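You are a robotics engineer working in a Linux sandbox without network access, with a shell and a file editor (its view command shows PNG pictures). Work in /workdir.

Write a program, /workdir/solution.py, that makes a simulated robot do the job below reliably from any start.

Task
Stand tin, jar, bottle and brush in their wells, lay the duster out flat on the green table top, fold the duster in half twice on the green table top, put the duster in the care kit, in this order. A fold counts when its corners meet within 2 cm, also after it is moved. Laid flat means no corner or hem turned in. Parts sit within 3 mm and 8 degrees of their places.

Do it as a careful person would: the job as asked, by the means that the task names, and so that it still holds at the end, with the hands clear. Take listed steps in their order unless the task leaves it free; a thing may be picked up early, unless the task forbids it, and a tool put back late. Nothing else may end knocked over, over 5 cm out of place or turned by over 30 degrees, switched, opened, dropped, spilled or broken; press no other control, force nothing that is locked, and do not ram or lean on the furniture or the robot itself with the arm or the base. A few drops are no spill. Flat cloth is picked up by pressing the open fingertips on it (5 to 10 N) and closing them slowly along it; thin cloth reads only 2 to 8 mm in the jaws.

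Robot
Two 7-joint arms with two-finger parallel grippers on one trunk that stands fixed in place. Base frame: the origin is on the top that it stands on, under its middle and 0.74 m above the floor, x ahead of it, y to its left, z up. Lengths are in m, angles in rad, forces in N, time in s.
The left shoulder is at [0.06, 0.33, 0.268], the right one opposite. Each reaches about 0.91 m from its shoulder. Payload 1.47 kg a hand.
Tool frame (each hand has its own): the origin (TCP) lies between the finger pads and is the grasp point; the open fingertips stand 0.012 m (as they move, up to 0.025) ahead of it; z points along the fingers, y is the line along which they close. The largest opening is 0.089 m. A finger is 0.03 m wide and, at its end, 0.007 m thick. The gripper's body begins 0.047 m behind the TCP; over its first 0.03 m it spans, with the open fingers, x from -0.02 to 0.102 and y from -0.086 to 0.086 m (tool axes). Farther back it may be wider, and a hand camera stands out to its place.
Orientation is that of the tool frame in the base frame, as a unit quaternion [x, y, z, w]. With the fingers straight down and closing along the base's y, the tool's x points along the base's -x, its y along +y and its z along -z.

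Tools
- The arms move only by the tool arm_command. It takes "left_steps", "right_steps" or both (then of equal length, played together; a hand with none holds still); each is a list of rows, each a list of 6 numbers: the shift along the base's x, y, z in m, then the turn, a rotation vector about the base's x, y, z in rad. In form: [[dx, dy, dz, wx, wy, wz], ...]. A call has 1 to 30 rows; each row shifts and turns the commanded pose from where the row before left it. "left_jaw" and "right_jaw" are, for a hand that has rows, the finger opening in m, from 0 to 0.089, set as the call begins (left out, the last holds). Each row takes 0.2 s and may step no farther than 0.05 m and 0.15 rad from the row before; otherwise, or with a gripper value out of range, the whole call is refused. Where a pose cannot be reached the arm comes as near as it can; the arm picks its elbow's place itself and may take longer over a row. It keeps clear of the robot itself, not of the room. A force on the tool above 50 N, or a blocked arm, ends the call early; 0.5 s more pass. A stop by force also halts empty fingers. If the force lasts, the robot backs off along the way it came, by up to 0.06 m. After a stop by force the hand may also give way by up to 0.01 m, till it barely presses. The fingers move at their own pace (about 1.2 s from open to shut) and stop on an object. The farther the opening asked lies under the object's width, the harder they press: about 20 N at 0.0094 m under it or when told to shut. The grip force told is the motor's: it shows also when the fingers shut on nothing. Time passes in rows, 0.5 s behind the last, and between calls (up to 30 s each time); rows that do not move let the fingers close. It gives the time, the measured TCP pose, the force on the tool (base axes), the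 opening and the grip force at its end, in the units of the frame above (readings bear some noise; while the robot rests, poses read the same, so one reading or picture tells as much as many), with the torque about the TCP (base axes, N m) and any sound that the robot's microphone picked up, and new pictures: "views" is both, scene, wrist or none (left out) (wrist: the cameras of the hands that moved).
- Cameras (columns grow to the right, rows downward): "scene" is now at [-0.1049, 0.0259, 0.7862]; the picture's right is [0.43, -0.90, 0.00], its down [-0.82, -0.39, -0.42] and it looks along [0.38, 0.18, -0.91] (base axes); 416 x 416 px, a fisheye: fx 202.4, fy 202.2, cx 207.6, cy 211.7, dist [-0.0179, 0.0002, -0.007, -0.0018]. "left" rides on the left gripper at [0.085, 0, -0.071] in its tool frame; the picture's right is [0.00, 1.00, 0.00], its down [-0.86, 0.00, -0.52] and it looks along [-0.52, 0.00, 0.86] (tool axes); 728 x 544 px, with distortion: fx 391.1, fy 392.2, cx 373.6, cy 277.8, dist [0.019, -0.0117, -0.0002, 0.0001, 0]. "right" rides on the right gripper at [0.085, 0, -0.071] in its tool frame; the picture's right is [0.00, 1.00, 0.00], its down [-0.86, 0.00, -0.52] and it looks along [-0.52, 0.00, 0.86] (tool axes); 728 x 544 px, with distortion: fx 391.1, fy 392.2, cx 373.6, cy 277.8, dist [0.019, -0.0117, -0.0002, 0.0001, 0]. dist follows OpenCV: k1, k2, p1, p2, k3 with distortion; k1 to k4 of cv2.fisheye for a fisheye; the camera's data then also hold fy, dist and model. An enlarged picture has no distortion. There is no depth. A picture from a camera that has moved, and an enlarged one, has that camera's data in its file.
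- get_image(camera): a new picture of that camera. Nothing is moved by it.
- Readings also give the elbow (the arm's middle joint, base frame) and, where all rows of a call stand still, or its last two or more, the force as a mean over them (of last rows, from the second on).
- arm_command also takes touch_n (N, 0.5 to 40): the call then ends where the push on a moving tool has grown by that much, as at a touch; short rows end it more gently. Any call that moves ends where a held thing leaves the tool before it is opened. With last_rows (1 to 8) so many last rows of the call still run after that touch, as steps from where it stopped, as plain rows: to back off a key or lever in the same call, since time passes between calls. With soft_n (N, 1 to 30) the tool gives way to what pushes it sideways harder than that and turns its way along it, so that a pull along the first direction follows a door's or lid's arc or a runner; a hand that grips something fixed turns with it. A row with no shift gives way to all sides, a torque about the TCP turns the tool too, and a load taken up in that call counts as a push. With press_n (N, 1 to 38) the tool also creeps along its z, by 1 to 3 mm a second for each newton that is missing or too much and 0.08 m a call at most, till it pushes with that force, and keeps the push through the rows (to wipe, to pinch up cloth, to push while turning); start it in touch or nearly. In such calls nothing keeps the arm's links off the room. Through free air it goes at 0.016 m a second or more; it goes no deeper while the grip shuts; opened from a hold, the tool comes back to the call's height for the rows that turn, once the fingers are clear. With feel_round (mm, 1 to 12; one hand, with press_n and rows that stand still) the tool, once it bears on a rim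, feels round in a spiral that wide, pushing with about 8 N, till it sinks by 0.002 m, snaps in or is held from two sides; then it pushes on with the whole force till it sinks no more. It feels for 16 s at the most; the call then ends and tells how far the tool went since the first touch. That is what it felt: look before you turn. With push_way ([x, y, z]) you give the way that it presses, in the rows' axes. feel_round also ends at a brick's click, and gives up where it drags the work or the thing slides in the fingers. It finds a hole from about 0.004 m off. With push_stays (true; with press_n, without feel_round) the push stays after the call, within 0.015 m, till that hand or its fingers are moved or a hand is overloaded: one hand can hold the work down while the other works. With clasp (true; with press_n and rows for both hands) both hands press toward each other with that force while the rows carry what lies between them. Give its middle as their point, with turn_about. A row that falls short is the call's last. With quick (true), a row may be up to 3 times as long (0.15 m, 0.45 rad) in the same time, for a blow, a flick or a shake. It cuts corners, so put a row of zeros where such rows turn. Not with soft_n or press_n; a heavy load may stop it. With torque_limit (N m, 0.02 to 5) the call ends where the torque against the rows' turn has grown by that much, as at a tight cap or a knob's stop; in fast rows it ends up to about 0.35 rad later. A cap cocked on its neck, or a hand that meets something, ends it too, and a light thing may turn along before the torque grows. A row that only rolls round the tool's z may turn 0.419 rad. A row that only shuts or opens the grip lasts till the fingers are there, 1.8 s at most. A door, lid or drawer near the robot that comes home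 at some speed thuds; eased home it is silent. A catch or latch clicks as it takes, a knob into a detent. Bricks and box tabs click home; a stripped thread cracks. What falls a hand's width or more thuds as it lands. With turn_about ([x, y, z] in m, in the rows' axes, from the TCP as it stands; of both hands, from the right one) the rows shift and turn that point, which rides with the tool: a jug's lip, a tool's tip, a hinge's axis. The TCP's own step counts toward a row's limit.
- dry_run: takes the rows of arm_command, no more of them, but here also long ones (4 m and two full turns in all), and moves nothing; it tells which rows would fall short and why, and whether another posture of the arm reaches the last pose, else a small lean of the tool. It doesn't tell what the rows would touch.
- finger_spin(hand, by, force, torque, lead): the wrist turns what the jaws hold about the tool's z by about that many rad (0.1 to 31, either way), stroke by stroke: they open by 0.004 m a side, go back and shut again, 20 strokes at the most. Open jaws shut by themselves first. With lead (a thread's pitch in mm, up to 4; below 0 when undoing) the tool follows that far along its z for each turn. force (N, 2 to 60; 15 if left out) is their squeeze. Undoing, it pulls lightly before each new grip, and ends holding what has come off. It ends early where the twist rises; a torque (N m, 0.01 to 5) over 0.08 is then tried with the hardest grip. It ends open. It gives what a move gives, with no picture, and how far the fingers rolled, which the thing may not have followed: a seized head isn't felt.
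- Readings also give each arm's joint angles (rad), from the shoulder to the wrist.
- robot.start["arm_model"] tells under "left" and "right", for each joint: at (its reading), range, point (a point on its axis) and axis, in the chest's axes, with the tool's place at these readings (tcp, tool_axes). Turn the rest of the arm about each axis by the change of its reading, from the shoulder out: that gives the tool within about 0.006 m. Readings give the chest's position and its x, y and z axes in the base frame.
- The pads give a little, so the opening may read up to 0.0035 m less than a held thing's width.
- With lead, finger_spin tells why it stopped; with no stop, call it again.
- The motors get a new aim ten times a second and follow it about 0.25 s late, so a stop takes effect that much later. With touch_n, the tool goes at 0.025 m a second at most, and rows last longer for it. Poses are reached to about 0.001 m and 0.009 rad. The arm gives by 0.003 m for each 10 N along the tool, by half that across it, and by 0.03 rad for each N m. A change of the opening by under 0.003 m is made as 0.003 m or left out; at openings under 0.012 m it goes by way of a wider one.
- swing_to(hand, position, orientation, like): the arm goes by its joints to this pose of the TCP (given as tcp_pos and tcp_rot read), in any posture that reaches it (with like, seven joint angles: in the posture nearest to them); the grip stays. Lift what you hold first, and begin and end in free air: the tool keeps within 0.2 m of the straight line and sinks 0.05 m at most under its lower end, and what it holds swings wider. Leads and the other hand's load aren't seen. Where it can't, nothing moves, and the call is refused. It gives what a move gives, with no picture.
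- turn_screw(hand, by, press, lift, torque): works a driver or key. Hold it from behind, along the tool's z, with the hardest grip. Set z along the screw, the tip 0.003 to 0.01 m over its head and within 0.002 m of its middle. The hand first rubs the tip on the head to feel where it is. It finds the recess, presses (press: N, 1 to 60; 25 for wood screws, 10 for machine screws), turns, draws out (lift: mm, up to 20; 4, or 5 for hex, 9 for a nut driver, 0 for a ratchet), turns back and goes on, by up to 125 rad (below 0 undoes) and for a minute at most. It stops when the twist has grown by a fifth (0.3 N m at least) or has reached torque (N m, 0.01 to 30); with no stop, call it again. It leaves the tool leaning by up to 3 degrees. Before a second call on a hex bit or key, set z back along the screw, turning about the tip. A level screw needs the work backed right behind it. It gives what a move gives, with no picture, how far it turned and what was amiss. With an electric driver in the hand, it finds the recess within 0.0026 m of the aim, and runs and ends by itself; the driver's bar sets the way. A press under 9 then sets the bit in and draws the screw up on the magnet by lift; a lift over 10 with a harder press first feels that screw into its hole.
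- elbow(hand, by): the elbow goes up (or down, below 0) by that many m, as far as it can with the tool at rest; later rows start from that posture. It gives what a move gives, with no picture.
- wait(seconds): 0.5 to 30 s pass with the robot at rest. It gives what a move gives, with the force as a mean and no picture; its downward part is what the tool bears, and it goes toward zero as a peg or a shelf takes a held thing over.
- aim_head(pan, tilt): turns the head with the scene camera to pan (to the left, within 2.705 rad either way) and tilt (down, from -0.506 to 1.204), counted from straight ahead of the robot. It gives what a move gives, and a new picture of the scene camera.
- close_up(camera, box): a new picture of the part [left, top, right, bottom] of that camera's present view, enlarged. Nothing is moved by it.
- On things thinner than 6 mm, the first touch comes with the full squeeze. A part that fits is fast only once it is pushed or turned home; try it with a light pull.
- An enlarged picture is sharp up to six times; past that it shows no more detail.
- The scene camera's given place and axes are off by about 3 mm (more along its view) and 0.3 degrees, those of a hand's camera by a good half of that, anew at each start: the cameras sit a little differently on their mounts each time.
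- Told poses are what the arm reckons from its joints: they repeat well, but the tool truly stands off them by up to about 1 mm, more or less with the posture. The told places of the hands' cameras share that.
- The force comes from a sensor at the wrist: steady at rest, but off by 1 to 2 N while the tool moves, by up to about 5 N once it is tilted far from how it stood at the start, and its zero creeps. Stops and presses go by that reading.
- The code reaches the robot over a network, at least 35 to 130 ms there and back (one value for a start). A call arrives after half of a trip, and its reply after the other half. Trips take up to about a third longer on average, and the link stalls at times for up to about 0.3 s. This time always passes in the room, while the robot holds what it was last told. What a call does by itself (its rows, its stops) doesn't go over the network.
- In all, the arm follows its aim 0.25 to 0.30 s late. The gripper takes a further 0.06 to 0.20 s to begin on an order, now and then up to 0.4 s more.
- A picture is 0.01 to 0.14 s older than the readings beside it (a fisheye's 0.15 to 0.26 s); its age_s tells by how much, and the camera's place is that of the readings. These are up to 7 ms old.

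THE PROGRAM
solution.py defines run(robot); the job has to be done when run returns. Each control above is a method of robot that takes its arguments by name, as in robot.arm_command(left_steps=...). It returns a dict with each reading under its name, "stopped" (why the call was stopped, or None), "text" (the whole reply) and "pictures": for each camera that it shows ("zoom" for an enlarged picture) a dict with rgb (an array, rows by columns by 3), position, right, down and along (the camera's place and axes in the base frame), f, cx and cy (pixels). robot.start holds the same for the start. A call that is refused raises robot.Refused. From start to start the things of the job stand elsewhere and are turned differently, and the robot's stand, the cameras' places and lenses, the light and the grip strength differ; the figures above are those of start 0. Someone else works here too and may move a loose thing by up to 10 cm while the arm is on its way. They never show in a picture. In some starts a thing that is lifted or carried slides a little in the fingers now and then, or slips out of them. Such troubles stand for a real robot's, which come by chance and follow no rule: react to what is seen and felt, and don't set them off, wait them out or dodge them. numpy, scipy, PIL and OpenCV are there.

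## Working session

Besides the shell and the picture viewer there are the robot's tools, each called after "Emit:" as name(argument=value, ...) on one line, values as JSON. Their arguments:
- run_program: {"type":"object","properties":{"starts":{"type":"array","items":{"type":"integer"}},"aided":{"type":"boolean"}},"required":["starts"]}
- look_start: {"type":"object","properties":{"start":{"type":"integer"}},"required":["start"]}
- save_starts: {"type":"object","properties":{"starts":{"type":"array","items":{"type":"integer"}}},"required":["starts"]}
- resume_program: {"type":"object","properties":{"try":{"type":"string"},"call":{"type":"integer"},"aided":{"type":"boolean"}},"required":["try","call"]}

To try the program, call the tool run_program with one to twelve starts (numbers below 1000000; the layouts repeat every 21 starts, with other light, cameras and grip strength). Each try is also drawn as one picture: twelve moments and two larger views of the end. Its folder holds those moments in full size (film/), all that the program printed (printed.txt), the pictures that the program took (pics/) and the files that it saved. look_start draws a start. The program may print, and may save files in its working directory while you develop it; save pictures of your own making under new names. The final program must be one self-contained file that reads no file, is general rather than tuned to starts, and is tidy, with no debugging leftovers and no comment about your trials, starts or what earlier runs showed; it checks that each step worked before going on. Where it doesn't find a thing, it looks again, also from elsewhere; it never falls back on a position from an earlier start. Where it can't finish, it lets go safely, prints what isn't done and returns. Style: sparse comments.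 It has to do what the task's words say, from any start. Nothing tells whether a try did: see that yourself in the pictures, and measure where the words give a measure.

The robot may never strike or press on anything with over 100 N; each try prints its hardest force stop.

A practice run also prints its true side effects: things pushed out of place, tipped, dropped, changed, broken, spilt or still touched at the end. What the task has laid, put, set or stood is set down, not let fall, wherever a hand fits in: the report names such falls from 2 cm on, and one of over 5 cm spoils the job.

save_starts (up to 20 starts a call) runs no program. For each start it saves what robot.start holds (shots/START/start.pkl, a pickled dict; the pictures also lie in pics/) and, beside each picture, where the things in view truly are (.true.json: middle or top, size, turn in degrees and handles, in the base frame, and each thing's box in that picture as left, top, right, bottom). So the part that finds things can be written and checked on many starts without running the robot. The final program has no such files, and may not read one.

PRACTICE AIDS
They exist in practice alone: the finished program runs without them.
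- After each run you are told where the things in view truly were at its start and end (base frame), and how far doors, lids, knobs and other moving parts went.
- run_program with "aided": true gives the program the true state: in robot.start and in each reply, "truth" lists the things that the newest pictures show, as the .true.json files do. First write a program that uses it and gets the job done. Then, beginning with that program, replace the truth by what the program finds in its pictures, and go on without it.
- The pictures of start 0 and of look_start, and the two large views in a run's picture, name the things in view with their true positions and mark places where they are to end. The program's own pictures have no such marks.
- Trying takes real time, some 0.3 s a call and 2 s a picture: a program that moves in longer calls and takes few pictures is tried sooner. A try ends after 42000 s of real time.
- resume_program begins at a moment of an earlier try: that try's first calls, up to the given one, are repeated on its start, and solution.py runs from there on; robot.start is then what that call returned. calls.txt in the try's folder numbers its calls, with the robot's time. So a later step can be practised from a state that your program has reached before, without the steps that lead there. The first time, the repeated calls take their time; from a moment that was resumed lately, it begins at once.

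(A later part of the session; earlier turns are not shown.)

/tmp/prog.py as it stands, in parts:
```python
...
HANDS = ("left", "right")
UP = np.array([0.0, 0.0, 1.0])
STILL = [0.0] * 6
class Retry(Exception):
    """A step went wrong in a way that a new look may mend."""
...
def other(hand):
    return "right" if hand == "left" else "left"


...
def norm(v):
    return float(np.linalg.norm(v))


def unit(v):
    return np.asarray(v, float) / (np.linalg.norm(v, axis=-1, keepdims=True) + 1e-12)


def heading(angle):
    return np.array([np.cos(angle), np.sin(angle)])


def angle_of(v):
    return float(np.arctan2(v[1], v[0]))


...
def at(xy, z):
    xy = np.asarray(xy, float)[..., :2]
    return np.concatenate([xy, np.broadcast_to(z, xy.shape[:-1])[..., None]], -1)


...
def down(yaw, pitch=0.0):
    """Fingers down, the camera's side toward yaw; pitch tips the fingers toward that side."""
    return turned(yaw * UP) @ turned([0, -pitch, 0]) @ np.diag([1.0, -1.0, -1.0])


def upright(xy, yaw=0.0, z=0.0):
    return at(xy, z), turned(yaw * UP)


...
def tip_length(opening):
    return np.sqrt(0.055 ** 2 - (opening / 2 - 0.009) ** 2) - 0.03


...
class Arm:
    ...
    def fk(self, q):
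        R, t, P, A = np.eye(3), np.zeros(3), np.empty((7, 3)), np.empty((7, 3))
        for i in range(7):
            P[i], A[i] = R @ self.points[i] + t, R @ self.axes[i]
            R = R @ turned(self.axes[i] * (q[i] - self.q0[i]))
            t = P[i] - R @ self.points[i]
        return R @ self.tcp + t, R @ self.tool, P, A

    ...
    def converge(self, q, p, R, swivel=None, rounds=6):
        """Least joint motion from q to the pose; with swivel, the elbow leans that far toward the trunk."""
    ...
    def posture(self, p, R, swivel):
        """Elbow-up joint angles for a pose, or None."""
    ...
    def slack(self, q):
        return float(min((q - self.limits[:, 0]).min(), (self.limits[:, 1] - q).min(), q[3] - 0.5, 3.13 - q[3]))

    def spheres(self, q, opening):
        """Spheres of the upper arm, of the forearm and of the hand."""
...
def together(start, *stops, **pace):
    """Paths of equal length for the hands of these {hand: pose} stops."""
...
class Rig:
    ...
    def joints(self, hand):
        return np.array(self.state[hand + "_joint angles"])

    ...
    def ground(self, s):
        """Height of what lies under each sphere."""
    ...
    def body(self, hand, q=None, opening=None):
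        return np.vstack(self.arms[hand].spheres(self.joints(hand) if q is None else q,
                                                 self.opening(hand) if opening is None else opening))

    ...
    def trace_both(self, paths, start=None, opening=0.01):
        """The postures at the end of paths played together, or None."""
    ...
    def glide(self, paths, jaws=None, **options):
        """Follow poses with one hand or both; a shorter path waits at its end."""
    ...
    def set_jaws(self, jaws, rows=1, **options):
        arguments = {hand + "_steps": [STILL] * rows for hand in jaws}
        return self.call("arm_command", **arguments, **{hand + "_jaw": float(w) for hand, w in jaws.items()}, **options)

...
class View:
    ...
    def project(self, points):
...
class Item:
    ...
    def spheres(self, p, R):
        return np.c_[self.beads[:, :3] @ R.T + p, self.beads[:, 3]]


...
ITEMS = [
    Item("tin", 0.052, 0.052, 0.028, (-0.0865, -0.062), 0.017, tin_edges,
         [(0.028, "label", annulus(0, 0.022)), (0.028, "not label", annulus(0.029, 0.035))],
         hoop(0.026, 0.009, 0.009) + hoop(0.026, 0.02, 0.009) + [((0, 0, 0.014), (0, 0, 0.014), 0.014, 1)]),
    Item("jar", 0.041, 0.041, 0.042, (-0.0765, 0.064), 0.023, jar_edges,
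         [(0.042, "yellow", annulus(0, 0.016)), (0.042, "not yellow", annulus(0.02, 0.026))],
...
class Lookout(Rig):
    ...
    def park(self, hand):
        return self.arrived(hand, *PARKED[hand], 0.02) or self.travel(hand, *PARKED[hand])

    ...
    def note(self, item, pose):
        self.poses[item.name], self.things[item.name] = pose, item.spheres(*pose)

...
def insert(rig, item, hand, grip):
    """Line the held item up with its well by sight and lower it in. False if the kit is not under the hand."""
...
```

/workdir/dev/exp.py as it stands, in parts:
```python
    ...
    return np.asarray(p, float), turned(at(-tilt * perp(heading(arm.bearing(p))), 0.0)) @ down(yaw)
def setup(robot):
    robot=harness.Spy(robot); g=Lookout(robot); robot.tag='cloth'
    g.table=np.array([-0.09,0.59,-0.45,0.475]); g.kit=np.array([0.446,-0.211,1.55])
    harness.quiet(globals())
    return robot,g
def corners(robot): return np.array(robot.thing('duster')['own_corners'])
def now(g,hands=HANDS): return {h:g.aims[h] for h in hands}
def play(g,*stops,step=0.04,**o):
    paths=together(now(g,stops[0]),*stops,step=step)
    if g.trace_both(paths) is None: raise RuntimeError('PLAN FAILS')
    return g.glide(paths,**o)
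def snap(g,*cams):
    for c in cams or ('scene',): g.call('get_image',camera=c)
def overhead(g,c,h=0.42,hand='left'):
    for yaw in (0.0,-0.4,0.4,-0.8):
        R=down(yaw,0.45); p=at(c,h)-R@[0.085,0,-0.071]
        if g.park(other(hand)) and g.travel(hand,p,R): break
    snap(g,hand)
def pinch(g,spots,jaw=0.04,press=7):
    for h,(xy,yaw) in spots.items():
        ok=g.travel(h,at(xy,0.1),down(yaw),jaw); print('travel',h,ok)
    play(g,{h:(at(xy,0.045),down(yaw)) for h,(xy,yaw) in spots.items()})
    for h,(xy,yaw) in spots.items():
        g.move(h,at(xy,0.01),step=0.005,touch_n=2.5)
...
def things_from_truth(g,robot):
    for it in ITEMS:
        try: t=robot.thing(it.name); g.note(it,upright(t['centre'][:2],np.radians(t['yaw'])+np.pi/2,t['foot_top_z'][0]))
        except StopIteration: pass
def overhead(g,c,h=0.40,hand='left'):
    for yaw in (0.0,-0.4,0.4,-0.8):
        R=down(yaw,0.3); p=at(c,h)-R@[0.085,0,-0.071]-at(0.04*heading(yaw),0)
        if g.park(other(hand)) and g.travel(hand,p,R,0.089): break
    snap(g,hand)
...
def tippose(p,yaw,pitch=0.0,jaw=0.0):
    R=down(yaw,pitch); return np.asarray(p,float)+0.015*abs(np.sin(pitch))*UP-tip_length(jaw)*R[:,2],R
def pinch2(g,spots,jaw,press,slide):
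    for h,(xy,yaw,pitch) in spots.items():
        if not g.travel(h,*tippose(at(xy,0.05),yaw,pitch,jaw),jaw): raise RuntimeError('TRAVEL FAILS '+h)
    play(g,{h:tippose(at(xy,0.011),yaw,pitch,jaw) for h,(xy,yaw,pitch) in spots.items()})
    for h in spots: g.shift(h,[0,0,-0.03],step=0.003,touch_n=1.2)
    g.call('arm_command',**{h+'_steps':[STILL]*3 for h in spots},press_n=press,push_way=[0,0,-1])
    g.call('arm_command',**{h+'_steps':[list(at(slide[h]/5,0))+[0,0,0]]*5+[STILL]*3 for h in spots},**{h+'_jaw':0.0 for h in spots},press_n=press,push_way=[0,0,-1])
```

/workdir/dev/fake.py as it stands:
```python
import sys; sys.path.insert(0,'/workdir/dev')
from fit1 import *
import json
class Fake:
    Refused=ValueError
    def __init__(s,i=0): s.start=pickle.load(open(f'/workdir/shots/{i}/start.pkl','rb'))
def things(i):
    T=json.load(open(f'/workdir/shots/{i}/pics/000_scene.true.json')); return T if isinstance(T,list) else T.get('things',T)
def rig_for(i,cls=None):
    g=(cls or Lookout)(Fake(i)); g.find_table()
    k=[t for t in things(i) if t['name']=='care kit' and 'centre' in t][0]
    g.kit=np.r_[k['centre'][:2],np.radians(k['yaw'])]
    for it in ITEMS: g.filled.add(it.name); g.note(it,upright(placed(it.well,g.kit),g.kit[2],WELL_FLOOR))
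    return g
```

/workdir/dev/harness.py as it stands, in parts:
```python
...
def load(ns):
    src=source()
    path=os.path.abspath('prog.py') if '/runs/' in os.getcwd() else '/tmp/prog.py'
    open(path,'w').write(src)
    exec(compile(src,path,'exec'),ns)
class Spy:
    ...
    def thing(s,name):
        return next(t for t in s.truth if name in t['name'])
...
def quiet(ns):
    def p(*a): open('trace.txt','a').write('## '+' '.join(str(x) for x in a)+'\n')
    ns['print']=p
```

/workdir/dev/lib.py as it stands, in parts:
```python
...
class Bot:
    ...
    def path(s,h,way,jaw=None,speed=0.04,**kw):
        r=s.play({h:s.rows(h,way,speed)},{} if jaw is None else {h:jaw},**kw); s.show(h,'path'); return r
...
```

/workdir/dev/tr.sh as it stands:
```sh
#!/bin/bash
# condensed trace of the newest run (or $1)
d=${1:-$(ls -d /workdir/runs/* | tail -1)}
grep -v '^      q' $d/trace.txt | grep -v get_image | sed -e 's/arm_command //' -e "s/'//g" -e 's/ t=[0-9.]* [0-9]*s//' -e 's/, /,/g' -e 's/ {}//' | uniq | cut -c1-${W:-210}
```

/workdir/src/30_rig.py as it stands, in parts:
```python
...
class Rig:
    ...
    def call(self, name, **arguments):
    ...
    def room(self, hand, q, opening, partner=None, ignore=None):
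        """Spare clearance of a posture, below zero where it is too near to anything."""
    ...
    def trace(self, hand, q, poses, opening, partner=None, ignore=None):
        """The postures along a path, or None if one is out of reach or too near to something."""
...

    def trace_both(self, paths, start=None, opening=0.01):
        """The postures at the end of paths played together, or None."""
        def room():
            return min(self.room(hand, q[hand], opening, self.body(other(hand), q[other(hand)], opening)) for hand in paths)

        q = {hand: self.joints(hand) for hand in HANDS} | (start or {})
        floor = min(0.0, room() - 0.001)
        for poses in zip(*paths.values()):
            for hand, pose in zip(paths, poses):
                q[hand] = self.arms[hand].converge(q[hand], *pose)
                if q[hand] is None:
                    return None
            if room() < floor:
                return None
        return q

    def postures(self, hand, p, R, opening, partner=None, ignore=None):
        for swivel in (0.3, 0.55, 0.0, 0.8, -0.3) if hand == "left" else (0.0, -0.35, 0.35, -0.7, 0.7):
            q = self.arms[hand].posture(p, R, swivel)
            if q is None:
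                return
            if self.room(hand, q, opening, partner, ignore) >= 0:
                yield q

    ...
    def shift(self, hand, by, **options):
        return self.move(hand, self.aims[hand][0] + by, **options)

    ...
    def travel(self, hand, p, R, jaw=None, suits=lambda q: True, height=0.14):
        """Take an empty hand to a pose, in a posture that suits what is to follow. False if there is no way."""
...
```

```bash
cd /workdir && cat > solution.py <<'E'
import sys; sys.path.insert(0,'/workdir/dev')
import harness; harness.load(globals()); exec(open('/workdir/dev/exp.py').read())
D=np.radians
def run(robot):
    robot,g=setup(robot); things_from_truth(g,robot); C=corners(robot)[:,:2]
    C[1]=C[0]+C[2]-C[3]
    v=unit(C[2]-C[3]); u=unit(C[0]-C[3]); a=angle_of(v); jaw=0.034
    src={'left':C[0]-0.028*u+0.006*v,'right':C[3]+0.028*u+0.006*v}
    slide={'left':-u*jaw/2,'right':u*jaw/2}
    yaw={'left':a,'right':a}; p0={'left':-0.15,'right':-0.0}; p1={'left':-0.4,'right':-0.2}
    g.park('left')
    pinch2(g,{h:(src[h],yaw[h],p0[h]) for h in HANDS},jaw,5,slide); snap(g,'left','right')
    T=0.289-0.012
    def stop(t,z): return {h:tippose(at(src[h]+slide[h]+v*T*t,z),yaw[h],p0[h]+min(1,t*1.3)*(p1[h]-p0[h])) for h in HANDS}
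    play(g,stop(0.03,0.02),stop(0.42,0.12),stop(0.58,0.12),stop(0.95,0.025),stop(1,0.01),step=0.02)
    snap(g,'left','right')
    g.set_jaws({h:0.04 for h in HANDS}); snap(g,'left','right')
    play(g,{h:(g.aims[h][0]+at(0.02*v,0.01),g.aims[h][1]) for h in HANDS},stop(1.05,0.1))
    overhead(g,[0.42,0.15],0.36)
E
```

```text
(no output)
```

Emit:
resume_program(try="026_start2", call=158, aided=true)

```text
start 2: the program crashed; ended at 256 s after 10 calls; force stops 0; side effects: care cloth is still touched; picture: runs/028_start2/film.png
truly, at the start (base frame, m): care kit middle [0.446, -0.211, 0.015], turned 89.0 degrees; horsehair brush middle [0.196, -0.072, 0.018], turned -155.0 degrees; balm tin middle [0.058, -0.196, 0.014], turned 173.0 degrees; wax jar middle [0.232, -0.367, 0.021], turned 79.0 degrees; lotion bottle middle [0.296, -0.381, 0.042], turned 95.0 degrees; duster middle [0.375, 0.19, 0.02], its own corners [[0.407, 0.06, 0.001], [0.388, 0.19, 0.001], [0.276, 0.295, 0.001], [0.43, 0.174, 0.021]], 20% lying open; green table top top [0.25, 0.012, 0.0], turned 0.0 degrees; care kit top [0.447, -0.161, 0.005], turned 89.0 degrees
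truly, at the end (base frame, m): care kit middle [0.446, -0.211, 0.015], turned 89.0 degrees; horsehair brush middle [0.196, -0.072, 0.018], turned -155.0 degrees; balm tin middle [0.058, -0.196, 0.014], turned 173.0 degrees; wax jar middle [0.232, -0.367, 0.021], turned 79.0 degrees; lotion bottle middle [0.296, -0.381, 0.042], turned 95.0 degrees; duster middle [0.393, 0.152, 0.002], its own corners [[0.258, 0.274, 0.001], [0.535, 0.276, 0.018], [0.531, 0.0, 0.001], [0.246, 0.049, 0.0]], 90% lying open; green table top top [0.25, 0.012, 0.0], turned 0.0 degrees
Traceback (most recent call last):
  File "solution.py", line 15, in run
    play(g,stop(0.03,0.02),stop(0.42,0.12),stop(0.58,0.12),stop(0.95,0.025),stop(1,0.01),step=0.02)
    ~~~~^^^^^^^^^^^^^^^^^^^^^^^^^^^^^^^^^^^^^^^^^^^^^^^^^^^^^^^^^^^^^^^^^^^^^^^^^^^^^^^^^^^^^^^^^^^
  File "<string>", line 14, in play
RuntimeError: PLAN FAILS
```

```bash
cd /workdir && bash dev/tr.sh; python3 dev/cshow.py 2 500 runs/028_start2/rec/*.png; tail -2 runs/028_start2/calls.txt
```

```text
[1] L n=4 p=[0.361,0.2409,0.3292] F=[-0.5,-0.6,-0.1] o=0.0888/0.0
[2] {left_jaw: 0.034} L n=8 p=[0.2706,0.2763,0.0764] F=[-0.3,0.1,-0.2] o=0.0336/0.1
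[3] {right_jaw: 0.034} R n=13 p=[0.2513,0.0443,0.0734] F=[0.3,0.3,0.2] o=0.034/0.1
[4] L n=1 p=[0.2695,0.2755,0.0375] F=[-0.8,0.4,-0.4] o=0.0336/0.2 R n=1 p=[0.2519,0.0444,0.0351] F=[0.5,0.0,-0.2] o=0.034/0.1
[5] {touch_n: 1.2} L n=10 p=[0.271,0.2755,0.0279] F=[-0.1,0.4,0.5] o=0.0336/0.6
      > stopped in row 5 (left hand): touch
[6] {touch_n: 1.2} R n=10 p=[0.252,0.0448,0.0252] F=[0.2,0.1,1.0] o=0.0344/0.2
      > stopped in row 5 (right hand): touch
[7] {press_n: 5,push_way: [0,0,-1]} L n=3 p=[0.2721,0.2754,0.0273] F=[-0.4,0.8,5.3] o=0.034/0.6 R n=3 p=[0.2521,0.0451,0.025] F=[-0.2,-0.8,4.5] o=0.0344/1.1
[8] {left_jaw: 0.0,right_jaw: 0.0,press_n: 5,push_way: [0,0,-1]} L n=8 p=[0.2704,0.2588,0.0276] F=[-0.1,0.5,2.8] o=0.0024/4.5 R n=8 p=[0.253,0.0615,0.025] F=[-0.2,-0.8,5.2] o=0.002/24.1
      cloth [[0.259,0.274,0.001],[0.535,0.276,0.018],[0.531,0.0,0.001],[0.246,0.049,0.0]] open 0.9 top 0.018
167 256.3 s get_image
168 256.4 s get_image
```

View /workdir/viz/m.png

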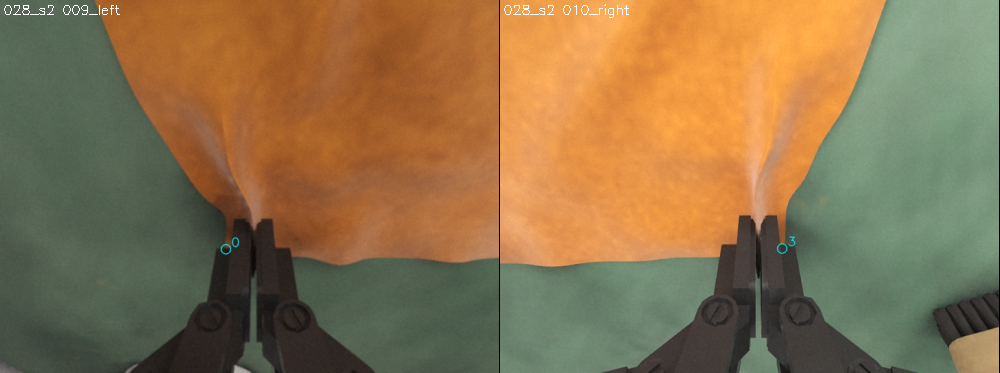

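```bash
cd /workdir && cat > solution.py <<'E'
import sys; sys.path.insert(0,'/workdir/dev')
import harness; harness.load(globals()); exec(open('/workdir/dev/exp.py').read())
D=np.radians
def run(robot):
    robot,g=setup(robot)
    C=np.array([(0.262,0.304),(0.539,0.276),(0.532,0.0),(0.244,0.017)])
    v=unit(C[2]-C[3]); u=unit(C[0]-C[3]); a=angle_of(v); jaw=0.034
    src={'left':C[0]-0.028*u+0.006*v,'right':C[3]+0.028*u+0.006*v}
    slide={'left':-u*jaw/2,'right':u*jaw/2}
    yaw={'left':a,'right':a}; p0={'left':-0.15,'right':-0.0}; p1={'left':-0.15,'right':-0.0}
    T=0.289-0.012
    def stop(t,z): return {h:tippose(at(src[h]+slide[h]+v*T*t,z),yaw[h],p0[h]+min(1,t*1.3)*(p1[h]-p0[h])) for h in HANDS}
    play(g,stop(0.03,0.02),stop(0.42,0.12),stop(0.58,0.12),step=0.02); snap(g,'left','right','scene')
    play(g,stop(0.95,0.025),stop(1,0.008),step=0.02)
    snap(g,'left','right','scene')
    g.set_jaws({h:0.04 for h in HANDS}); snap(g,'left','right')
    play(g,{h:(g.aims[h][0]+at(0.02*v,0.01),g.aims[h][1]) for h in HANDS},stop(1.05,0.1))
    overhead(g,[0.42,0.15],0.36)
E
```

```text
(no output)
```

Emit:
resume_program(try="028_start2", call=168, aided=true)

```text
start 2: the program crashed; ended at 260 s after 4 calls; force stops 0; side effects: care cloth is still touched; picture: runs/029_start2/film.png
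truly, at the start (base frame, m): care kit middle [0.446, -0.211, 0.015], turned 89.0 degrees; horsehair brush middle [0.196, -0.072, 0.018], turned -155.0 degrees; balm tin middle [0.058, -0.196, 0.014], turned 173.0 degrees; wax jar middle [0.232, -0.367, 0.021], turned 79.0 degrees; lotion bottle middle [0.296, -0.381, 0.042], turned 95.0 degrees; duster middle [0.375, 0.19, 0.02], its own corners [[0.407, 0.06, 0.001], [0.388, 0.19, 0.001], [0.276, 0.295, 0.001], [0.43, 0.174, 0.021]], 20% lying open; green table top top [0.25, 0.012, 0.0], turned 0.0 degrees; care kit top [0.447, -0.161, 0.005], turned 89.0 degrees
truly, at the end (base frame, m): care kit middle [0.446, -0.211, 0.015], turned 89.0 degrees; horsehair brush middle [0.196, -0.072, 0.018], turned -155.0 degrees; balm tin middle [0.058, -0.196, 0.014], turned 173.0 degrees; wax jar middle [0.232, -0.367, 0.021], turned 79.0 degrees; lotion bottle middle [0.296, -0.381, 0.042], turned 95.0 degrees; duster middle [0.454, 0.147, 0.043], its own corners [[0.415, 0.252, 0.103], [0.536, 0.276, 0.018], [0.539, 0.004, 0.001], [0.405, 0.044, 0.104]], 44% lying open; green table top top [0.25, 0.012, 0.0], turned 0.0 degrees; care kit top [0.447, -0.161, 0.005], turned 89.0 degrees
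Traceback (most recent call last):
  File "solution.py", line 14, in run
    play(g,stop(0.95,0.025),stop(1,0.008),step=0.02)
    ~~~~^^^^^^^^^^^^^^^^^^^^^^^^^^^^^^^^^^^^^^^^^^^^
  File "<string>", line 14, in play
RuntimeError: PLAN FAILS
```

```bash
cd /workdir && bash dev/tr.sh; python3 dev/cshow.py 3 420 runs/029_start2/rec/*.png
```

```text
[1] L n=13 p=[0.4282,0.2485,0.1439] F=[-0.6,-0.1,-0.4] o=0.0024/4.5 R n=13 p=[0.4123,0.0512,0.1413] F=[-0.2,0.1,0.1] o=0.002/24.0
      cloth [[0.415,0.252,0.103],[0.536,0.276,0.018],[0.539,0.004,0.001],[0.405,0.044,0.104]] open 0.44 top 0.132
```

View /workdir/viz/m.png

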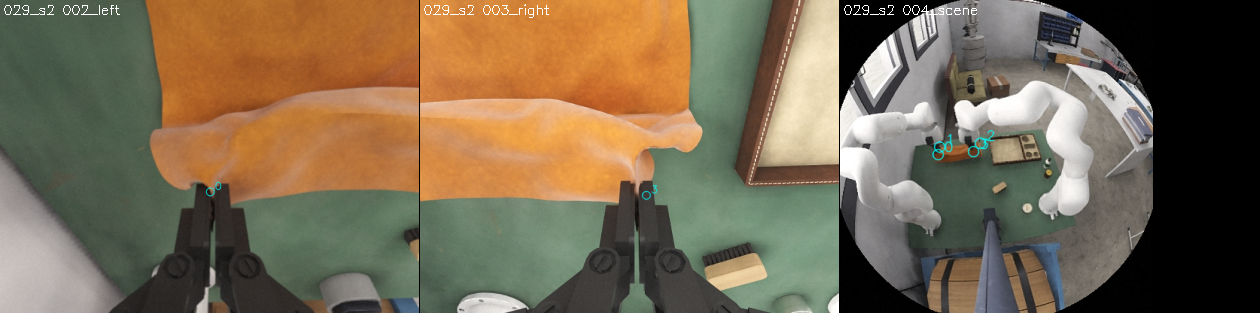

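```bash
cd /workdir && cat >> dev/exp.py <<'E'
def why(g,paths,opening=0.01):
    q={h:g.joints(h) for h in HANDS}
    for k,poses in enumerate(zip(*paths.values())):
        for h,pose in zip(paths,poses):
            q[h]=g.arms[h].converge(q[h],*pose)
            if q[h] is None: return f'row {k} {h} no ik'
        for h in paths:
            arm=g.arms[h]; upper,lower,tool=arm.spheres(q[h],opening); partner=g.body(other(h),q[other(h)],opening); moving=np.vstack([upper[5:],lower,tool])
            T=dict(slack=(arm.slack(q[h])-0.04)/10,wall=g.table[3]-0.005-(moving[:,1]+moving[:,3]).max(),far=g.table[1]+0.12-(tool[:,0]+tool[:,3]).max(),trunk=gap(moving,TRUNK)-0.015,partner=gap(moving,partner)-0.015,
                   self=gap(np.vstack([lower[-4:],tool]),upper[:9])-0.008,things=gap(tool,np.vstack(list(g.things.values())))-0.004 if g.things else 1,ground=(tool[:,2]-tool[:,3]*0.9-g.ground(tool)).min()+0.002,low=(lower[:,2]-lower[:,3]).min()-0.05)
            bad={n:round(float(v),4) for n,v in T.items() if v<0}
            if bad: return f'row {k} {h} {bad} q={q[h].round(2)} p={poses[0][0].round(3)}'
def play(g,*stops,step=0.04,force=False,**o):
    paths=together(now(g,stops[0]),*stops,step=step)
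    if g.trace_both(paths) is None:
        if not force: raise RuntimeError('PLAN FAILS '+str(why(g,paths)))
        print('PLAN FAILS',why(g,paths))
    return g.glide(paths,**o)
E
cat > /tmp/m.py <<'E'
import sys; sys.path.insert(0,'dev')
from fake import *
exec(open('dev/exp.py').read())
g=rig_for(2); g.table=np.array([-0.09,0.59,-0.45,0.475]); g.things={}
p,st,tag=harness.rec('runs/029_start2/rec/004_scene.png'); g.state.update(st); g.aims={h:g.pose(h) for h in HANDS}
C=np.array([(0.262,0.304),(0.539,0.276),(0.532,0.0),(0.244,0.017)])
v=unit(C[2]-C[3]); u=unit(C[0]-C[3]); a=angle_of(v); jaw=0.034
src={'left':C[0]-0.028*u+0.006*v,'right':C[3]+0.028*u+0.006*v}
slide={'left':-u*jaw/2,'right':u*jaw/2}
yaw={'left':a,'right':a}; p0={'left':-0.15,'right':-0.0}; p1={'left':-0.15,'right':-0.0}
T=0.289-0.012
def stop(t,z): return {h:tippose(at(src[h]+slide[h]+v*T*t,z),yaw[h],p0[h]+min(1,t*1.3)*(p1[h]-p0[h])) for h in HANDS}
print(g.joints('left'),g.joints('right'))
print(why(g,together(now(g),stop(0.95,0.025),stop(1,0.008),step=0.02)))
print(g.arms['left'].limits.T)
E
python3 /tmp/m.py
```

```text
[-0.279 -0.087  0.48   2.36   0.07   1.014  0.094] [ 1.243  0.288 -0.45   1.969  0.159  0.922  0.766]
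row 3 left {'wall': -0.0052} q=[-0.27  0.22  0.47  2.2  -0.1   0.9   0.2 ] p=[0.487 0.245 0.091]
[[-3.0543 -2.0246 -3.0543 -0.0524 -3.0543 -1.6581 -3.0543]
 [ 3.0543  2.0595  3.0543  3.1591  3.0543  3.1067  3.0543]]
```

```bash
cd /workdir && cat >> /tmp/m.py <<'E'
arm=g.arms['left']
for p in ([0.27,0.26,0.025],[0.4,0.26,0.14],[0.53,0.24,0.025],[0.53,0.33,0.025],[0.27,0.26,0.33],[0.5,0.26,0.33]):
    s=''
    for sw in (-0.6,-0.3,0,0.3,0.55,0.8,1.1):
        q=arm.posture(np.array(p),down(0),sw)
        if q is None: s+=' none'; continue
        u,l,t=arm.spheres(q,0.01); m=np.vstack([u[5:],l]); y=m[:,1]+m[:,3]
        s+=f' | {sw}: {y.max():.3f}@{y.argmax()} q1={q[0]:.2f} q3={q[2]:.2f}'
    print(p,s)
u,l,t=arm.spheres(np.array([-0.27,0.22,0.47,2.2,-0.1,0.9,0.2]),0.01); print(np.vstack([u[5:],l]).round(3))
E
python3 /tmp/m.py | tail -n +5
```

```text
[0.27, 0.26, 0.025]  | -0.6: 0.622@9 q1=1.17 q3=-1.21 | -0.3: 0.557@9 q1=0.85 q3=-0.78 | 0: 0.483@9 q1=0.32 q3=0.00 | 0.3: 0.400@9 q1=-0.21 q3=0.78 | 0.55: 0.378@0 q1=-0.50 q3=1.16 | 0.8: 0.378@0 q1=-0.63 q3=1.34 | 1.1: 0.378@0 q1=-0.70 q3=1.45
[0.4, 0.26, 0.14]  | -0.6: 0.611@9 q1=1.34 q3=-1.10 | -0.3: 0.550@9 q1=0.98 q3=-0.78 | 0: 0.476@9 q1=0.20 q3=0.00 | 0.3: 0.393@9 q1=-0.58 q3=0.78 | 0.55: 0.378@0 q1=-0.89 q3=1.07 | 0.8: 0.378@0 q1=-1.06 q3=1.19 | 1.1: 0.378@0 q1=-1.20 q3=1.24
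[0.53, 0.24, 0.025]  | -0.6: 0.578@9 q1=-0.82 q3=1.04 | -0.3: 0.519@9 q1=-0.49 q3=0.68 | 0: 0.440@9 q1=0.19 q3=-0.00 | 0.3: 0.378@0 q1=0.87 q3=-0.68 | 0.55: 0.378@0 q1=1.16 q3=-0.99 | 0.8: 0.378@0 q1=1.31 q3=-1.19 | 1.1: 0.378@0 q1=1.40 q3=-1.36
[0.53, 0.33, 0.025]  | -0.6: 0.611@9 q1=-1.04 q3=1.06 | -0.3: 0.551@9 q1=-0.71 q3=0.70 | 0: 0.471@9 q1=0.00 q3=-0.00 | 0.3: 0.383@10 q1=0.71 q3=-0.70 | 0.55: 0.378@0 q1=1.00 q3=-1.02 | 0.8: 0.378@0 q1=1.15 q3=-1.20 | 1.1: 0.378@0 q1=1.23 q3=-1.37
[0.27, 0.26, 0.33]  | -0.6: 0.620@9 q1=0.88 q3=-0.31 | -0.3: 0.579@9 q1=0.61 q3=-0.16 | 0: 0.528@9 q1=0.32 q3=-0.00 | 0.3: 0.468@9 q1=0.04 q3=0.16 | 0.55: 0.415@9 q1=-0.19 q3=0.29 | 0.8: 0.378@0 q1=-0.42 q3=0.40 | 1.1: 0.378@0 q1=-0.67 q3=0.49
[0.5, 0.26, 0.33]  | -0.6: 0.567@9 q1=1.65 q3=-1.20 | -0.3: 0.524@9 q1=1.35 q3=-1.06 | 0: 0.467@9 q1=0.16 q3=0.00 | 0.3: 0.401@9 q1=-1.04 q3=1.06 | 0.55: 0.378@0 q1=-1.30 q3=1.19 | 0.8: 0.378@0 q1=-1.45 q3=1.21 | 1.1: 0.378@0 q1=-1.59 q3=1.16
[[0.06  0.33  0.268 0.048]
 [0.085 0.238 0.268 0.046]
 [0.097 0.242 0.322 0.046]
 [0.109 0.245 0.375 0.046]
 [0.087 0.338 0.395 0.048]
 [0.116 0.337 0.445 0.048]
 [0.144 0.337 0.494 0.048]
 [0.172 0.336 0.544 0.048]
 [0.181 0.383 0.539 0.046]
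 [0.19  0.429 0.534 0.046]
 [0.301 0.407 0.526 0.045]
 [0.292 0.361 0.531 0.045]
 [0.283 0.314 0.536 0.045]
 [0.322 0.302 0.492 0.044]
 [0.355 0.292 0.455 0.044]
 [0.387 0.282 0.419 0.044]
 [0.42  0.272 0.382 0.044]
 [0.452 0.262 0.346 0.044]
 [0.524 0.242 0.327 0.041]
 [0.518 0.243 0.291 0.041]
 [0.512 0.243 0.255 0.041]
 [0.507 0.244 0.219 0.041]]
```

```bash
cd /workdir && cat > solution.py <<'E'
import sys; sys.path.insert(0,'/workdir/dev')
import harness; harness.load(globals()); exec(open('/workdir/dev/exp.py').read())
D=np.radians
def run(robot):
    robot,g=setup(robot); g.table[3]+=0.012
    C=np.array([(0.262,0.304),(0.539,0.276),(0.532,0.0),(0.244,0.017)])
    v=unit(C[2]-C[3]); u=unit(C[0]-C[3]); a=angle_of(v); jaw=0.034
    src={'left':C[0]-0.028*u+0.006*v,'right':C[3]+0.028*u+0.006*v}
    slide={'left':-u*jaw/2,'right':u*jaw/2}
    yaw={'left':a,'right':a}; p0={'left':-0.15,'right':-0.0}; p1={'left':-0.15,'right':-0.0}
    T=0.289-0.012
    def stop(t,z): return {h:tippose(at(src[h]+slide[h]+v*T*t,z),yaw[h],p0[h]+min(1,t*1.3)*(p1[h]-p0[h])) for h in HANDS}
    play(g,stop(0.95,0.025),stop(1,0.008),step=0.02)
    snap(g,'left','right')
    g.set_jaws({h:0.04 for h in HANDS}); snap(g,'left','right')
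    play(g,{h:(g.aims[h][0]+at(0.02*v,0.01),g.aims[h][1]) for h in HANDS},stop(1.05,0.1))
    snap(g,'left'); overhead(g,[0.42,0.15],0.36)
E
tail -1 runs/029_start2/calls.txt
```

```text
172 260.0 s get_image
```

Emit:
resume_program(try="029_start2", call=172, aided=true)

```text
start 2: the program crashed; ended at 260 s after 0 calls; force stops 0; side effects: care cloth is still touched; picture: runs/030_start2/film.png
truly, at the start (base frame, m): care kit middle [0.446, -0.211, 0.015], turned 89.0 degrees; horsehair brush middle [0.196, -0.072, 0.018], turned -155.0 degrees; balm tin middle [0.058, -0.196, 0.014], turned 173.0 degrees; wax jar middle [0.232, -0.367, 0.021], turned 79.0 degrees; lotion bottle middle [0.296, -0.381, 0.042], turned 95.0 degrees; duster middle [0.375, 0.19, 0.02], its own corners [[0.407, 0.06, 0.001], [0.388, 0.19, 0.001], [0.276, 0.295, 0.001], [0.43, 0.174, 0.021]], 20% lying open; green table top top [0.25, 0.012, 0.0], turned 0.0 degrees; care kit top [0.447, -0.161, 0.005], turned 89.0 degrees
truly, at the end (base frame, m): care kit middle [0.446, -0.211, 0.015], turned 89.0 degrees; horsehair brush middle [0.196, -0.072, 0.018], turned -155.0 degrees; balm tin middle [0.058, -0.196, 0.014], turned 173.0 degrees; wax jar middle [0.232, -0.367, 0.021], turned 79.0 degrees; lotion bottle middle [0.296, -0.381, 0.042], turned 95.0 degrees; duster middle [0.454, 0.147, 0.043], its own corners [[0.415, 0.252, 0.103], [0.536, 0.276, 0.018], [0.539, 0.004, 0.001], [0.405, 0.044, 0.104]], 44% lying open; green table top top [0.25, 0.012, 0.0], turned 0.0 degrees; care kit top [0.447, -0.161, 0.005], turned 89.0 degrees
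Traceback (most recent call last):
  File "solution.py", line 13, in run
    play(g,stop(0.95,0.025),stop(1,0.008),step=0.02)
    ~~~~^^^^^^^^^^^^^^^^^^^^^^^^^^^^^^^^^^^^^^^^^^^^
  File "<string>", line 114, in play
RuntimeError: PLAN FAILS row 5 left {'wall': -0.0006} q=[-0.25  0.36  0.44  2.1  -0.17  0.87  0.25] p=[0.517 0.244 0.064]
```

```bash
cd /workdir && bash dev/tr.sh; python3 dev/cshow.py 3 420 runs/030_start2/rec/*.png
```

```text
grep: /workdir/runs/030_start2/trace.txt: No such file or directory
Traceback (most recent call last):
  File "/workdir/dev/cshow.py", line 20, in <module>
    fs=sys.argv[3:]; montage([marked(f) for f in fs],[short(f) for f in fs],int(sys.argv[1]),int(sys.argv[2]))
                              ~~~~~~^^^
  File "/workdir/dev/cshow.py", line 5, in marked
    p,st,tag=harness.rec(f); v=View(p); im=p['rgb'][...,::-1].copy()
             ~~~~~~~~~~~^^^
  File "/workdir/dev/harness.py", line 44, in rec
    p,st,tag=pickle.load(open(fn[:-4]+'.pkl','rb')); p['rgb']=np.ascontiguousarray(cv2.imread(fn[:-4]+'.png')[...,::-1]); return p,st,tag
                         ~~~~^^^^^^^^^^^^^^^^^^^^^
FileNotFoundError: [Errno 2] No such file or directory: 'runs/030_start2/rec/*.pkl'
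```

View /workdir/viz/m.png

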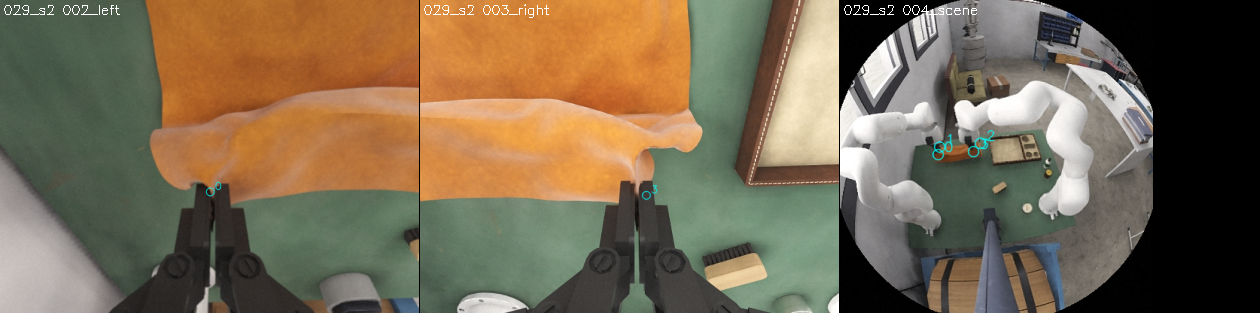

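```bash
cd /workdir && cat > src/70_hands.py <<'E'
# ---------------------------------------------------------------- handling cloth

SIDE, PINCH = 0.289, 0.034
NOBODY = np.zeros((0, 4))


def tip_pose(point, R, opening=0.0):
    """The tool pose with the fingertips over a point and their lowest corner at its height."""
    return point + 0.015 * abs(R[2, 0]) * UP - tip_length(opening) * R[:, 2], R


def rehearse(rig, stops, opening):
    """Postures at the first of these {hand: pose} stops from which the hands can play them all, or None."""
    paths, options = together(*stops), []
    for hand, path in paths.items():
        options.append([(hand, q) for q in rig.postures(hand, *stops[0][hand], opening, NOBODY)
                        if rig.trace(hand, q, path, opening, NOBODY)])
        if not options[-1]:
            return None
    if len(paths) == 1:
        return dict(options[0][:1])
    for choice in itertools.product(*options):
        if rig.trace_both(paths, dict(choice), opening, strict=True):
            return dict(choice)
    return None


def get_ready(rig, stops, jaw):
    """Bring the empty hands to the first stop, in postures that suit the others."""
    postures, paths = rehearse(rig, stops, jaw), together(*stops)
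    if postures is None:
        return False

    def bring(hand, exact):
        def suits(q):
            elbow, planned = (rig.arms[hand].fk(v)[2][3] for v in (q, postures[hand]))
            return (not exact or norm(elbow - planned) < 0.03) and bool(rig.trace(hand, q, paths[hand], jaw, NOBODY))

        return rig.travel(hand, *stops[0][hand], jaw, suits)

    for exact, aside in itertools.product((False, True), (False, True)):
        for hand in HANDS if aside else ():
            rig.park(hand)
        there = {hand: bring(hand, exact) for hand in paths}
        if all(there[hand] or bring(hand, exact) for hand in paths) and rig.trace_both(paths, opening=jaw):
            return True
    return False


def play(rig, *stops, step=0.04, jaws=None, **options):
    paths = together({hand: rig.aims[hand] for hand in stops[0]}, *stops, step=step)
    if rig.trace_both(paths, give=0.01) is None:
        raise Retry("the arms cannot make that move")
    return rig.glide(paths, jaws, **options)


def press(rig, hands, force):
    """Lower the fingers from just above the cloth and press on it."""
    for hand in hands:
        rig.shift(hand, -0.04 * UP, step=0.003, touch_n=1.2)
    rig.call("arm_command", **{hand + "_steps": [STILL] * 3 for hand in hands}, press_n=force, push_way=[0, 0, -1])


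def pinch(rig, slides, force):
    """Gather cloth between the pressing fingers, while each hand slides along so that one finger stands still."""
    press(rig, slides, force)
    rows = {hand + "_steps": [[*(slide / 5).tolist(), 0.0, 0.0, 0.0, 0.0]] * 5 + [STILL] * 3 for hand, slide in slides.items()}
    rig.call("arm_command", **rows, **{hand + "_jaw": 0.0 for hand in slides}, press_n=force, push_way=[0, 0, -1])
E
python3 - <<'E'
s=open('src/30_rig.py').read()
s=s.replace('''    def trace_both(self, paths, start=None, opening=0.01):''','''    def trace_both(self, paths, start=None, opening=0.01, strict=False, give=0.0):''')
s=s.replace('''        floor = min(0.0, room() - 0.001)
        for poses in zip''','''        floor = 0.0 if strict else min(-give, room() - 0.001)
        for poses in zip''')
s=s.replace('(0.3, 0.55, 0.0, 0.8, -0.3) if hand == "left"','(0.55, 0.3, 0.8, 0.0, -0.3) if hand == "left"')
open('src/30_rig.py','w').write(s)
s=open('dev/exp.py').read()
i=s.index('def why(')
s='''def setup(robot):
    robot=harness.Spy(robot); g=Lookout(robot); robot.tag='cloth'
    g.table=np.array([-0.09,0.59,-0.45,0.475]); g.kit=np.array([0.446,-0.211,1.55])
    harness.quiet(globals())
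    return robot,g
def corners(robot): return np.array(robot.thing('duster')['own_corners'])
def now(g,hands=HANDS): return {h:g.aims[h] for h in hands}
def snap(g,*cams):
    for c in cams or ('scene',): g.call('get_image',camera=c)
def things_from_truth(g,robot):
    for it in ITEMS:
        try: t=robot.thing(it.name); g.note(it,upright(t['centre'][:2],np.radians(t['yaw'])+np.pi/2,t['foot_top_z'][0]))
        except StopIteration: pass
def zoomat(g,cam,pt,half=120):
    u=View(g.state['pictures'][cam]).project(at(pt,0.0)); u=np.clip(u,[half,half*0.75],[728-half,544-half*0.75])
    keep=g.state['pictures']
    g.call('close_up',camera=cam,box=[int(u[0]-half),int(u[1]-half*0.75),int(u[0]+half),int(u[1]+half*0.75)]); g.state['pictures']=keep
def overhead(g,c,h=0.44,hand='left'):
    for yaw in (0.0,-0.4,0.4,-0.8):
        R=down(yaw,0.5); p=at(c,h)-R@[0.085,0,-0.071]-at(0.03*heading(yaw),0)
        if g.park(other(hand)) and g.travel(hand,p,R,0.089): break
    snap(g,hand)
'''+s[i:s.index('def play(',i)]
open('dev/exp.py','w').write(s)
E
cat > solution.py <<'E'
import sys; sys.path.insert(0,'/workdir/dev')
import harness; harness.load(globals()); exec(open('/workdir/dev/exp.py').read())
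def run(robot):
    robot,g=setup(robot); things_from_truth(g,robot); C=corners(robot)[:,:2]
    v=unit(C[2]-C[3]); u=unit(C[0]-C[3]); a=angle_of(v); jaw=0.034
    src={'left':C[0]-0.028*u+0.006*v,'right':C[3]+0.028*u+0.006*v}
    slide={'left':-u*jaw/2,'right':u*jaw/2}
    R={'left':down(a,-0.15),'right':down(a)}
    T=0.289-0.012
    def stop(t,z,s=1,w=0): return {h:tip_pose(at(src[h]+s*slide[h]+v*T*t,z),R[h],w) for h in HANDS}
    S=[stop(0,0.05,0,jaw),stop(0,0.011,0,jaw),stop(0.03,0.02),stop(0.42,0.12),stop(0.58,0.12),stop(0.95,0.025),stop(1,0.008)]
    if not get_ready(g,S,jaw): raise RuntimeError('not ready')
    play(g,S[1]); pinch(g,slide,5)
    play(g,*S[2:],step=0.02)
    snap(g,'left','right')
    g.set_jaws({h:0.04 for h in HANDS}); snap(g,'left','right')
    play(g,{h:(g.aims[h][0]+at(0.02*v,0.01),g.aims[h][1]) for h in HANDS},stop(1.05,0.1))
    snap(g,'left'); overhead(g,[0.42,0.15],0.36)
E
```

```text
(no output)
```

Emit:
resume_program(try="026_start2", call=158, aided=true)

```text
start 2: the program crashed; ended at 256 s after 8 calls; force stops 0; side effects: care cloth is still touched; picture: runs/031_start2/film.png
truly, at the start (base frame, m): care kit middle [0.446, -0.211, 0.015], turned 89.0 degrees; horsehair brush middle [0.196, -0.072, 0.018], turned -155.0 degrees; balm tin middle [0.058, -0.196, 0.014], turned 173.0 degrees; wax jar middle [0.232, -0.367, 0.021], turned 79.0 degrees; lotion bottle middle [0.296, -0.381, 0.042], turned 95.0 degrees; duster middle [0.375, 0.19, 0.02], its own corners [[0.407, 0.06, 0.001], [0.388, 0.19, 0.001], [0.276, 0.295, 0.001], [0.43, 0.174, 0.021]], 20% lying open; green table top top [0.25, 0.012, 0.0], turned 0.0 degrees; care kit top [0.447, -0.161, 0.005], turned 89.0 degrees
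truly, at the end (base frame, m): care kit middle [0.446, -0.211, 0.015], turned 89.0 degrees; horsehair brush middle [0.196, -0.072, 0.018], turned -155.0 degrees; balm tin middle [0.058, -0.196, 0.014], turned 173.0 degrees; wax jar middle [0.232, -0.367, 0.021], turned 79.0 degrees; lotion bottle middle [0.296, -0.381, 0.042], turned 95.0 degrees; duster middle [0.393, 0.152, 0.002], its own corners [[0.258, 0.273, 0.001], [0.536, 0.276, 0.018], [0.531, 0.0, 0.001], [0.246, 0.05, 0.0]], 90% lying open; green table top top [0.25, 0.012, 0.0], turned 0.0 degrees; care kit top [0.447, -0.161, 0.005], turned 89.0 degrees
Traceback (most recent call last):
  File "solution.py", line 14, in run
    play(g,*S[2:],step=0.02)
    ~~~~^^^^^^^^^^^^^^^^^^^^
  File "/workdir/runs/031_start2/prog.py", line 1208, in play
    raise Retry("the arms cannot make that move")
<run_path>.Retry: the arms cannot make that move
```

```bash
cd /workdir && bash dev/tr.sh; python3 dev/cshow.py 3 420 runs/031_start2/rec/*.png
```

```text
[1] swing_to L n=0 p=[0.2697,0.2758,0.1695] F=[0.0,-0.1,0.0] o=0.0888/0.0
[2] {left_jaw: 0.034} L n=3 p=[0.2703,0.2755,0.0767] F=[-0.4,0.4,-0.1] o=0.0336/0.0
[3] {right_jaw: 0.034} R n=13 p=[0.2515,0.0457,0.0744] F=[0.3,0.3,0.5] o=0.034/0.1
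[4] L n=1 p=[0.2708,0.2749,0.0378] F=[-0.4,0.5,-0.3] o=0.0336/0.0 R n=1 p=[0.2515,0.0452,0.0349] F=[-0.1,0.1,0.3] o=0.034/0.0
[5] {touch_n: 1.2} L n=14 p=[0.2702,0.2751,0.0279] F=[0.1,0.1,1.7] o=0.0336/0.1
      > stopped in row 5 (left hand): touch
[6] {touch_n: 1.2} R n=14 p=[0.2517,0.0453,0.0253] F=[0.1,0.5,0.8] o=0.0344/0.0
      > stopped in row 5 (right hand): touch
[7] {press_n: 5,push_way: [0,0,-1]} L n=3 p=[0.271,0.2752,0.0274] F=[-1.3,0.5,6.6] o=0.034/0.7 R n=3 p=[0.2519,0.0456,0.025] F=[-0.6,0.2,6.4] o=0.0344/1.2
[8] {left_jaw: 0.0,right_jaw: 0.0,press_n: 5,push_way: [0,0,-1]} L n=8 p=[0.2698,0.2581,0.0277] F=[-0.3,0.9,5.2] o=0.002/23.8 R n=8 p=[0.2529,0.0624,0.025] F=[-0.4,-1.2,4.7] o=0.0024/3.9Traceback (most recent call last):
  File "/workdir/dev/cshow.py", line 20, in <module>
    fs=sys.argv[3:]; montage([marked(f) for f in fs],[short(f) for f in fs],int(sys.argv[1]),int(sys.argv[2]))
                              ~~~~~~^^^
  File "/workdir/dev/cshow.py", line 5, in marked
    p,st,tag=harness.rec(f); v=View(p); im=p['rgb'][...,::-1].copy()
             ~~~~~~~~~~~^^^
  File "/workdir/dev/harness.py", line 44, in rec
    p,st,tag=pickle.load(open(fn[:-4]+'.pkl','rb')); p['rgb']=np.ascontiguousarray(cv2.imread(fn[:-4]+'.png')[...,::-1]); return p,st,tag
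                         ~~~~^^^^^^^^^^^^^^^^^^^^^
FileNotFoundError: [Errno 2] No such file or directory: 'runs/031_start2/rec/*.pkl'
```

```bash
cd /workdir && grep -A2 -E '^\[(1|4|8) ' runs/031_start2/trace.txt | grep ' q'; cat > /tmp/m.py <<'E'
import sys; sys.path.insert(0,'dev')
from fake import *
exec(open('dev/exp.py').read())
g=rig_for(2); g.table=np.array([-0.09,0.59,-0.45,0.475]); g.things={}
C=np.array([(0.262,0.304),(0.539,0.276),(0.532,0.0),(0.244,0.017)])
v=unit(C[2]-C[3]); u=unit(C[0]-C[3]); a=angle_of(v); jaw=0.034
src={'left':C[0]-0.028*u+0.006*v,'right':C[3]+0.028*u+0.006*v}
slide={'left':-u*jaw/2,'right':u*jaw/2}
R={'left':down(a,-0.15),'right':down(a)}
T=0.289-0.012
def stop(t,z,s=1,w=0): return {h:tip_pose(at(src[h]+s*slide[h]+v*T*t,z),R[h],w) for h in HANDS}
S=[stop(0,0.05,0,jaw),stop(0,0.011,0,jaw),stop(0.03,0.02),stop(0.42,0.12),stop(0.58,0.12),stop(0.95,0.025),stop(1,0.008)]
P=rehearse(g,S,jaw); print(P)
import re,ast
L=open('runs/031_start2/trace.txt').read().split('\n')
ql=[ast.literal_eval(l.split('ql ')[1]) for l in L if ' ql ' in l][-1]; qr=[ast.literal_eval(l.split('qr ')[1]) for l in L if ' qr ' in l][-1]
g.state['left_joint angles']=ql; g.state['right_joint angles']=qr
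print(why(g,together({h:g.arms[h].fk(g.joints(h))[:2] for h in HANDS},*S[2:],step=0.02)))
print(why(g,together(*S,step=0.04)))
E
python3 /tmp/m.py
```

```text
      ql [-0.559, -0.97, 0.7, 2.779, 0.538, 1.401, -0.363]
      ql [-0.545, -0.492, 0.956, 2.964, 0.66, 0.754, -0.286]
      qr [1.457, 0.222, -0.346, 2.426, 0.159, 0.513, 1.04]
      ql [-0.483, -0.401, 0.962, 2.964, 0.632, 0.663, -0.194]
      qr [1.445, 0.288, -0.316, 2.37, 0.19, 0.501, 1.033]
{'left': array([-0.703 , -0.8918,  1.0767,  2.9086,  0.8547,  1.1487, -0.4822]), 'right': array([ 1.0969,  0.102 ,  0.0009,  2.4167, -0.0002,  0.6228,  1.1568])}
row 14 left {'wall': -0.0124} q=[-0.85  0.11  1.06  2.29 -0.09  0.95  0.21] p=[0.458 0.247 0.119]
row 8 left {'wall': -0.0062} q=[-0.87  0.08  1.08  2.3  -0.06  0.96  0.19] p=[0.455 0.248 0.122]
```

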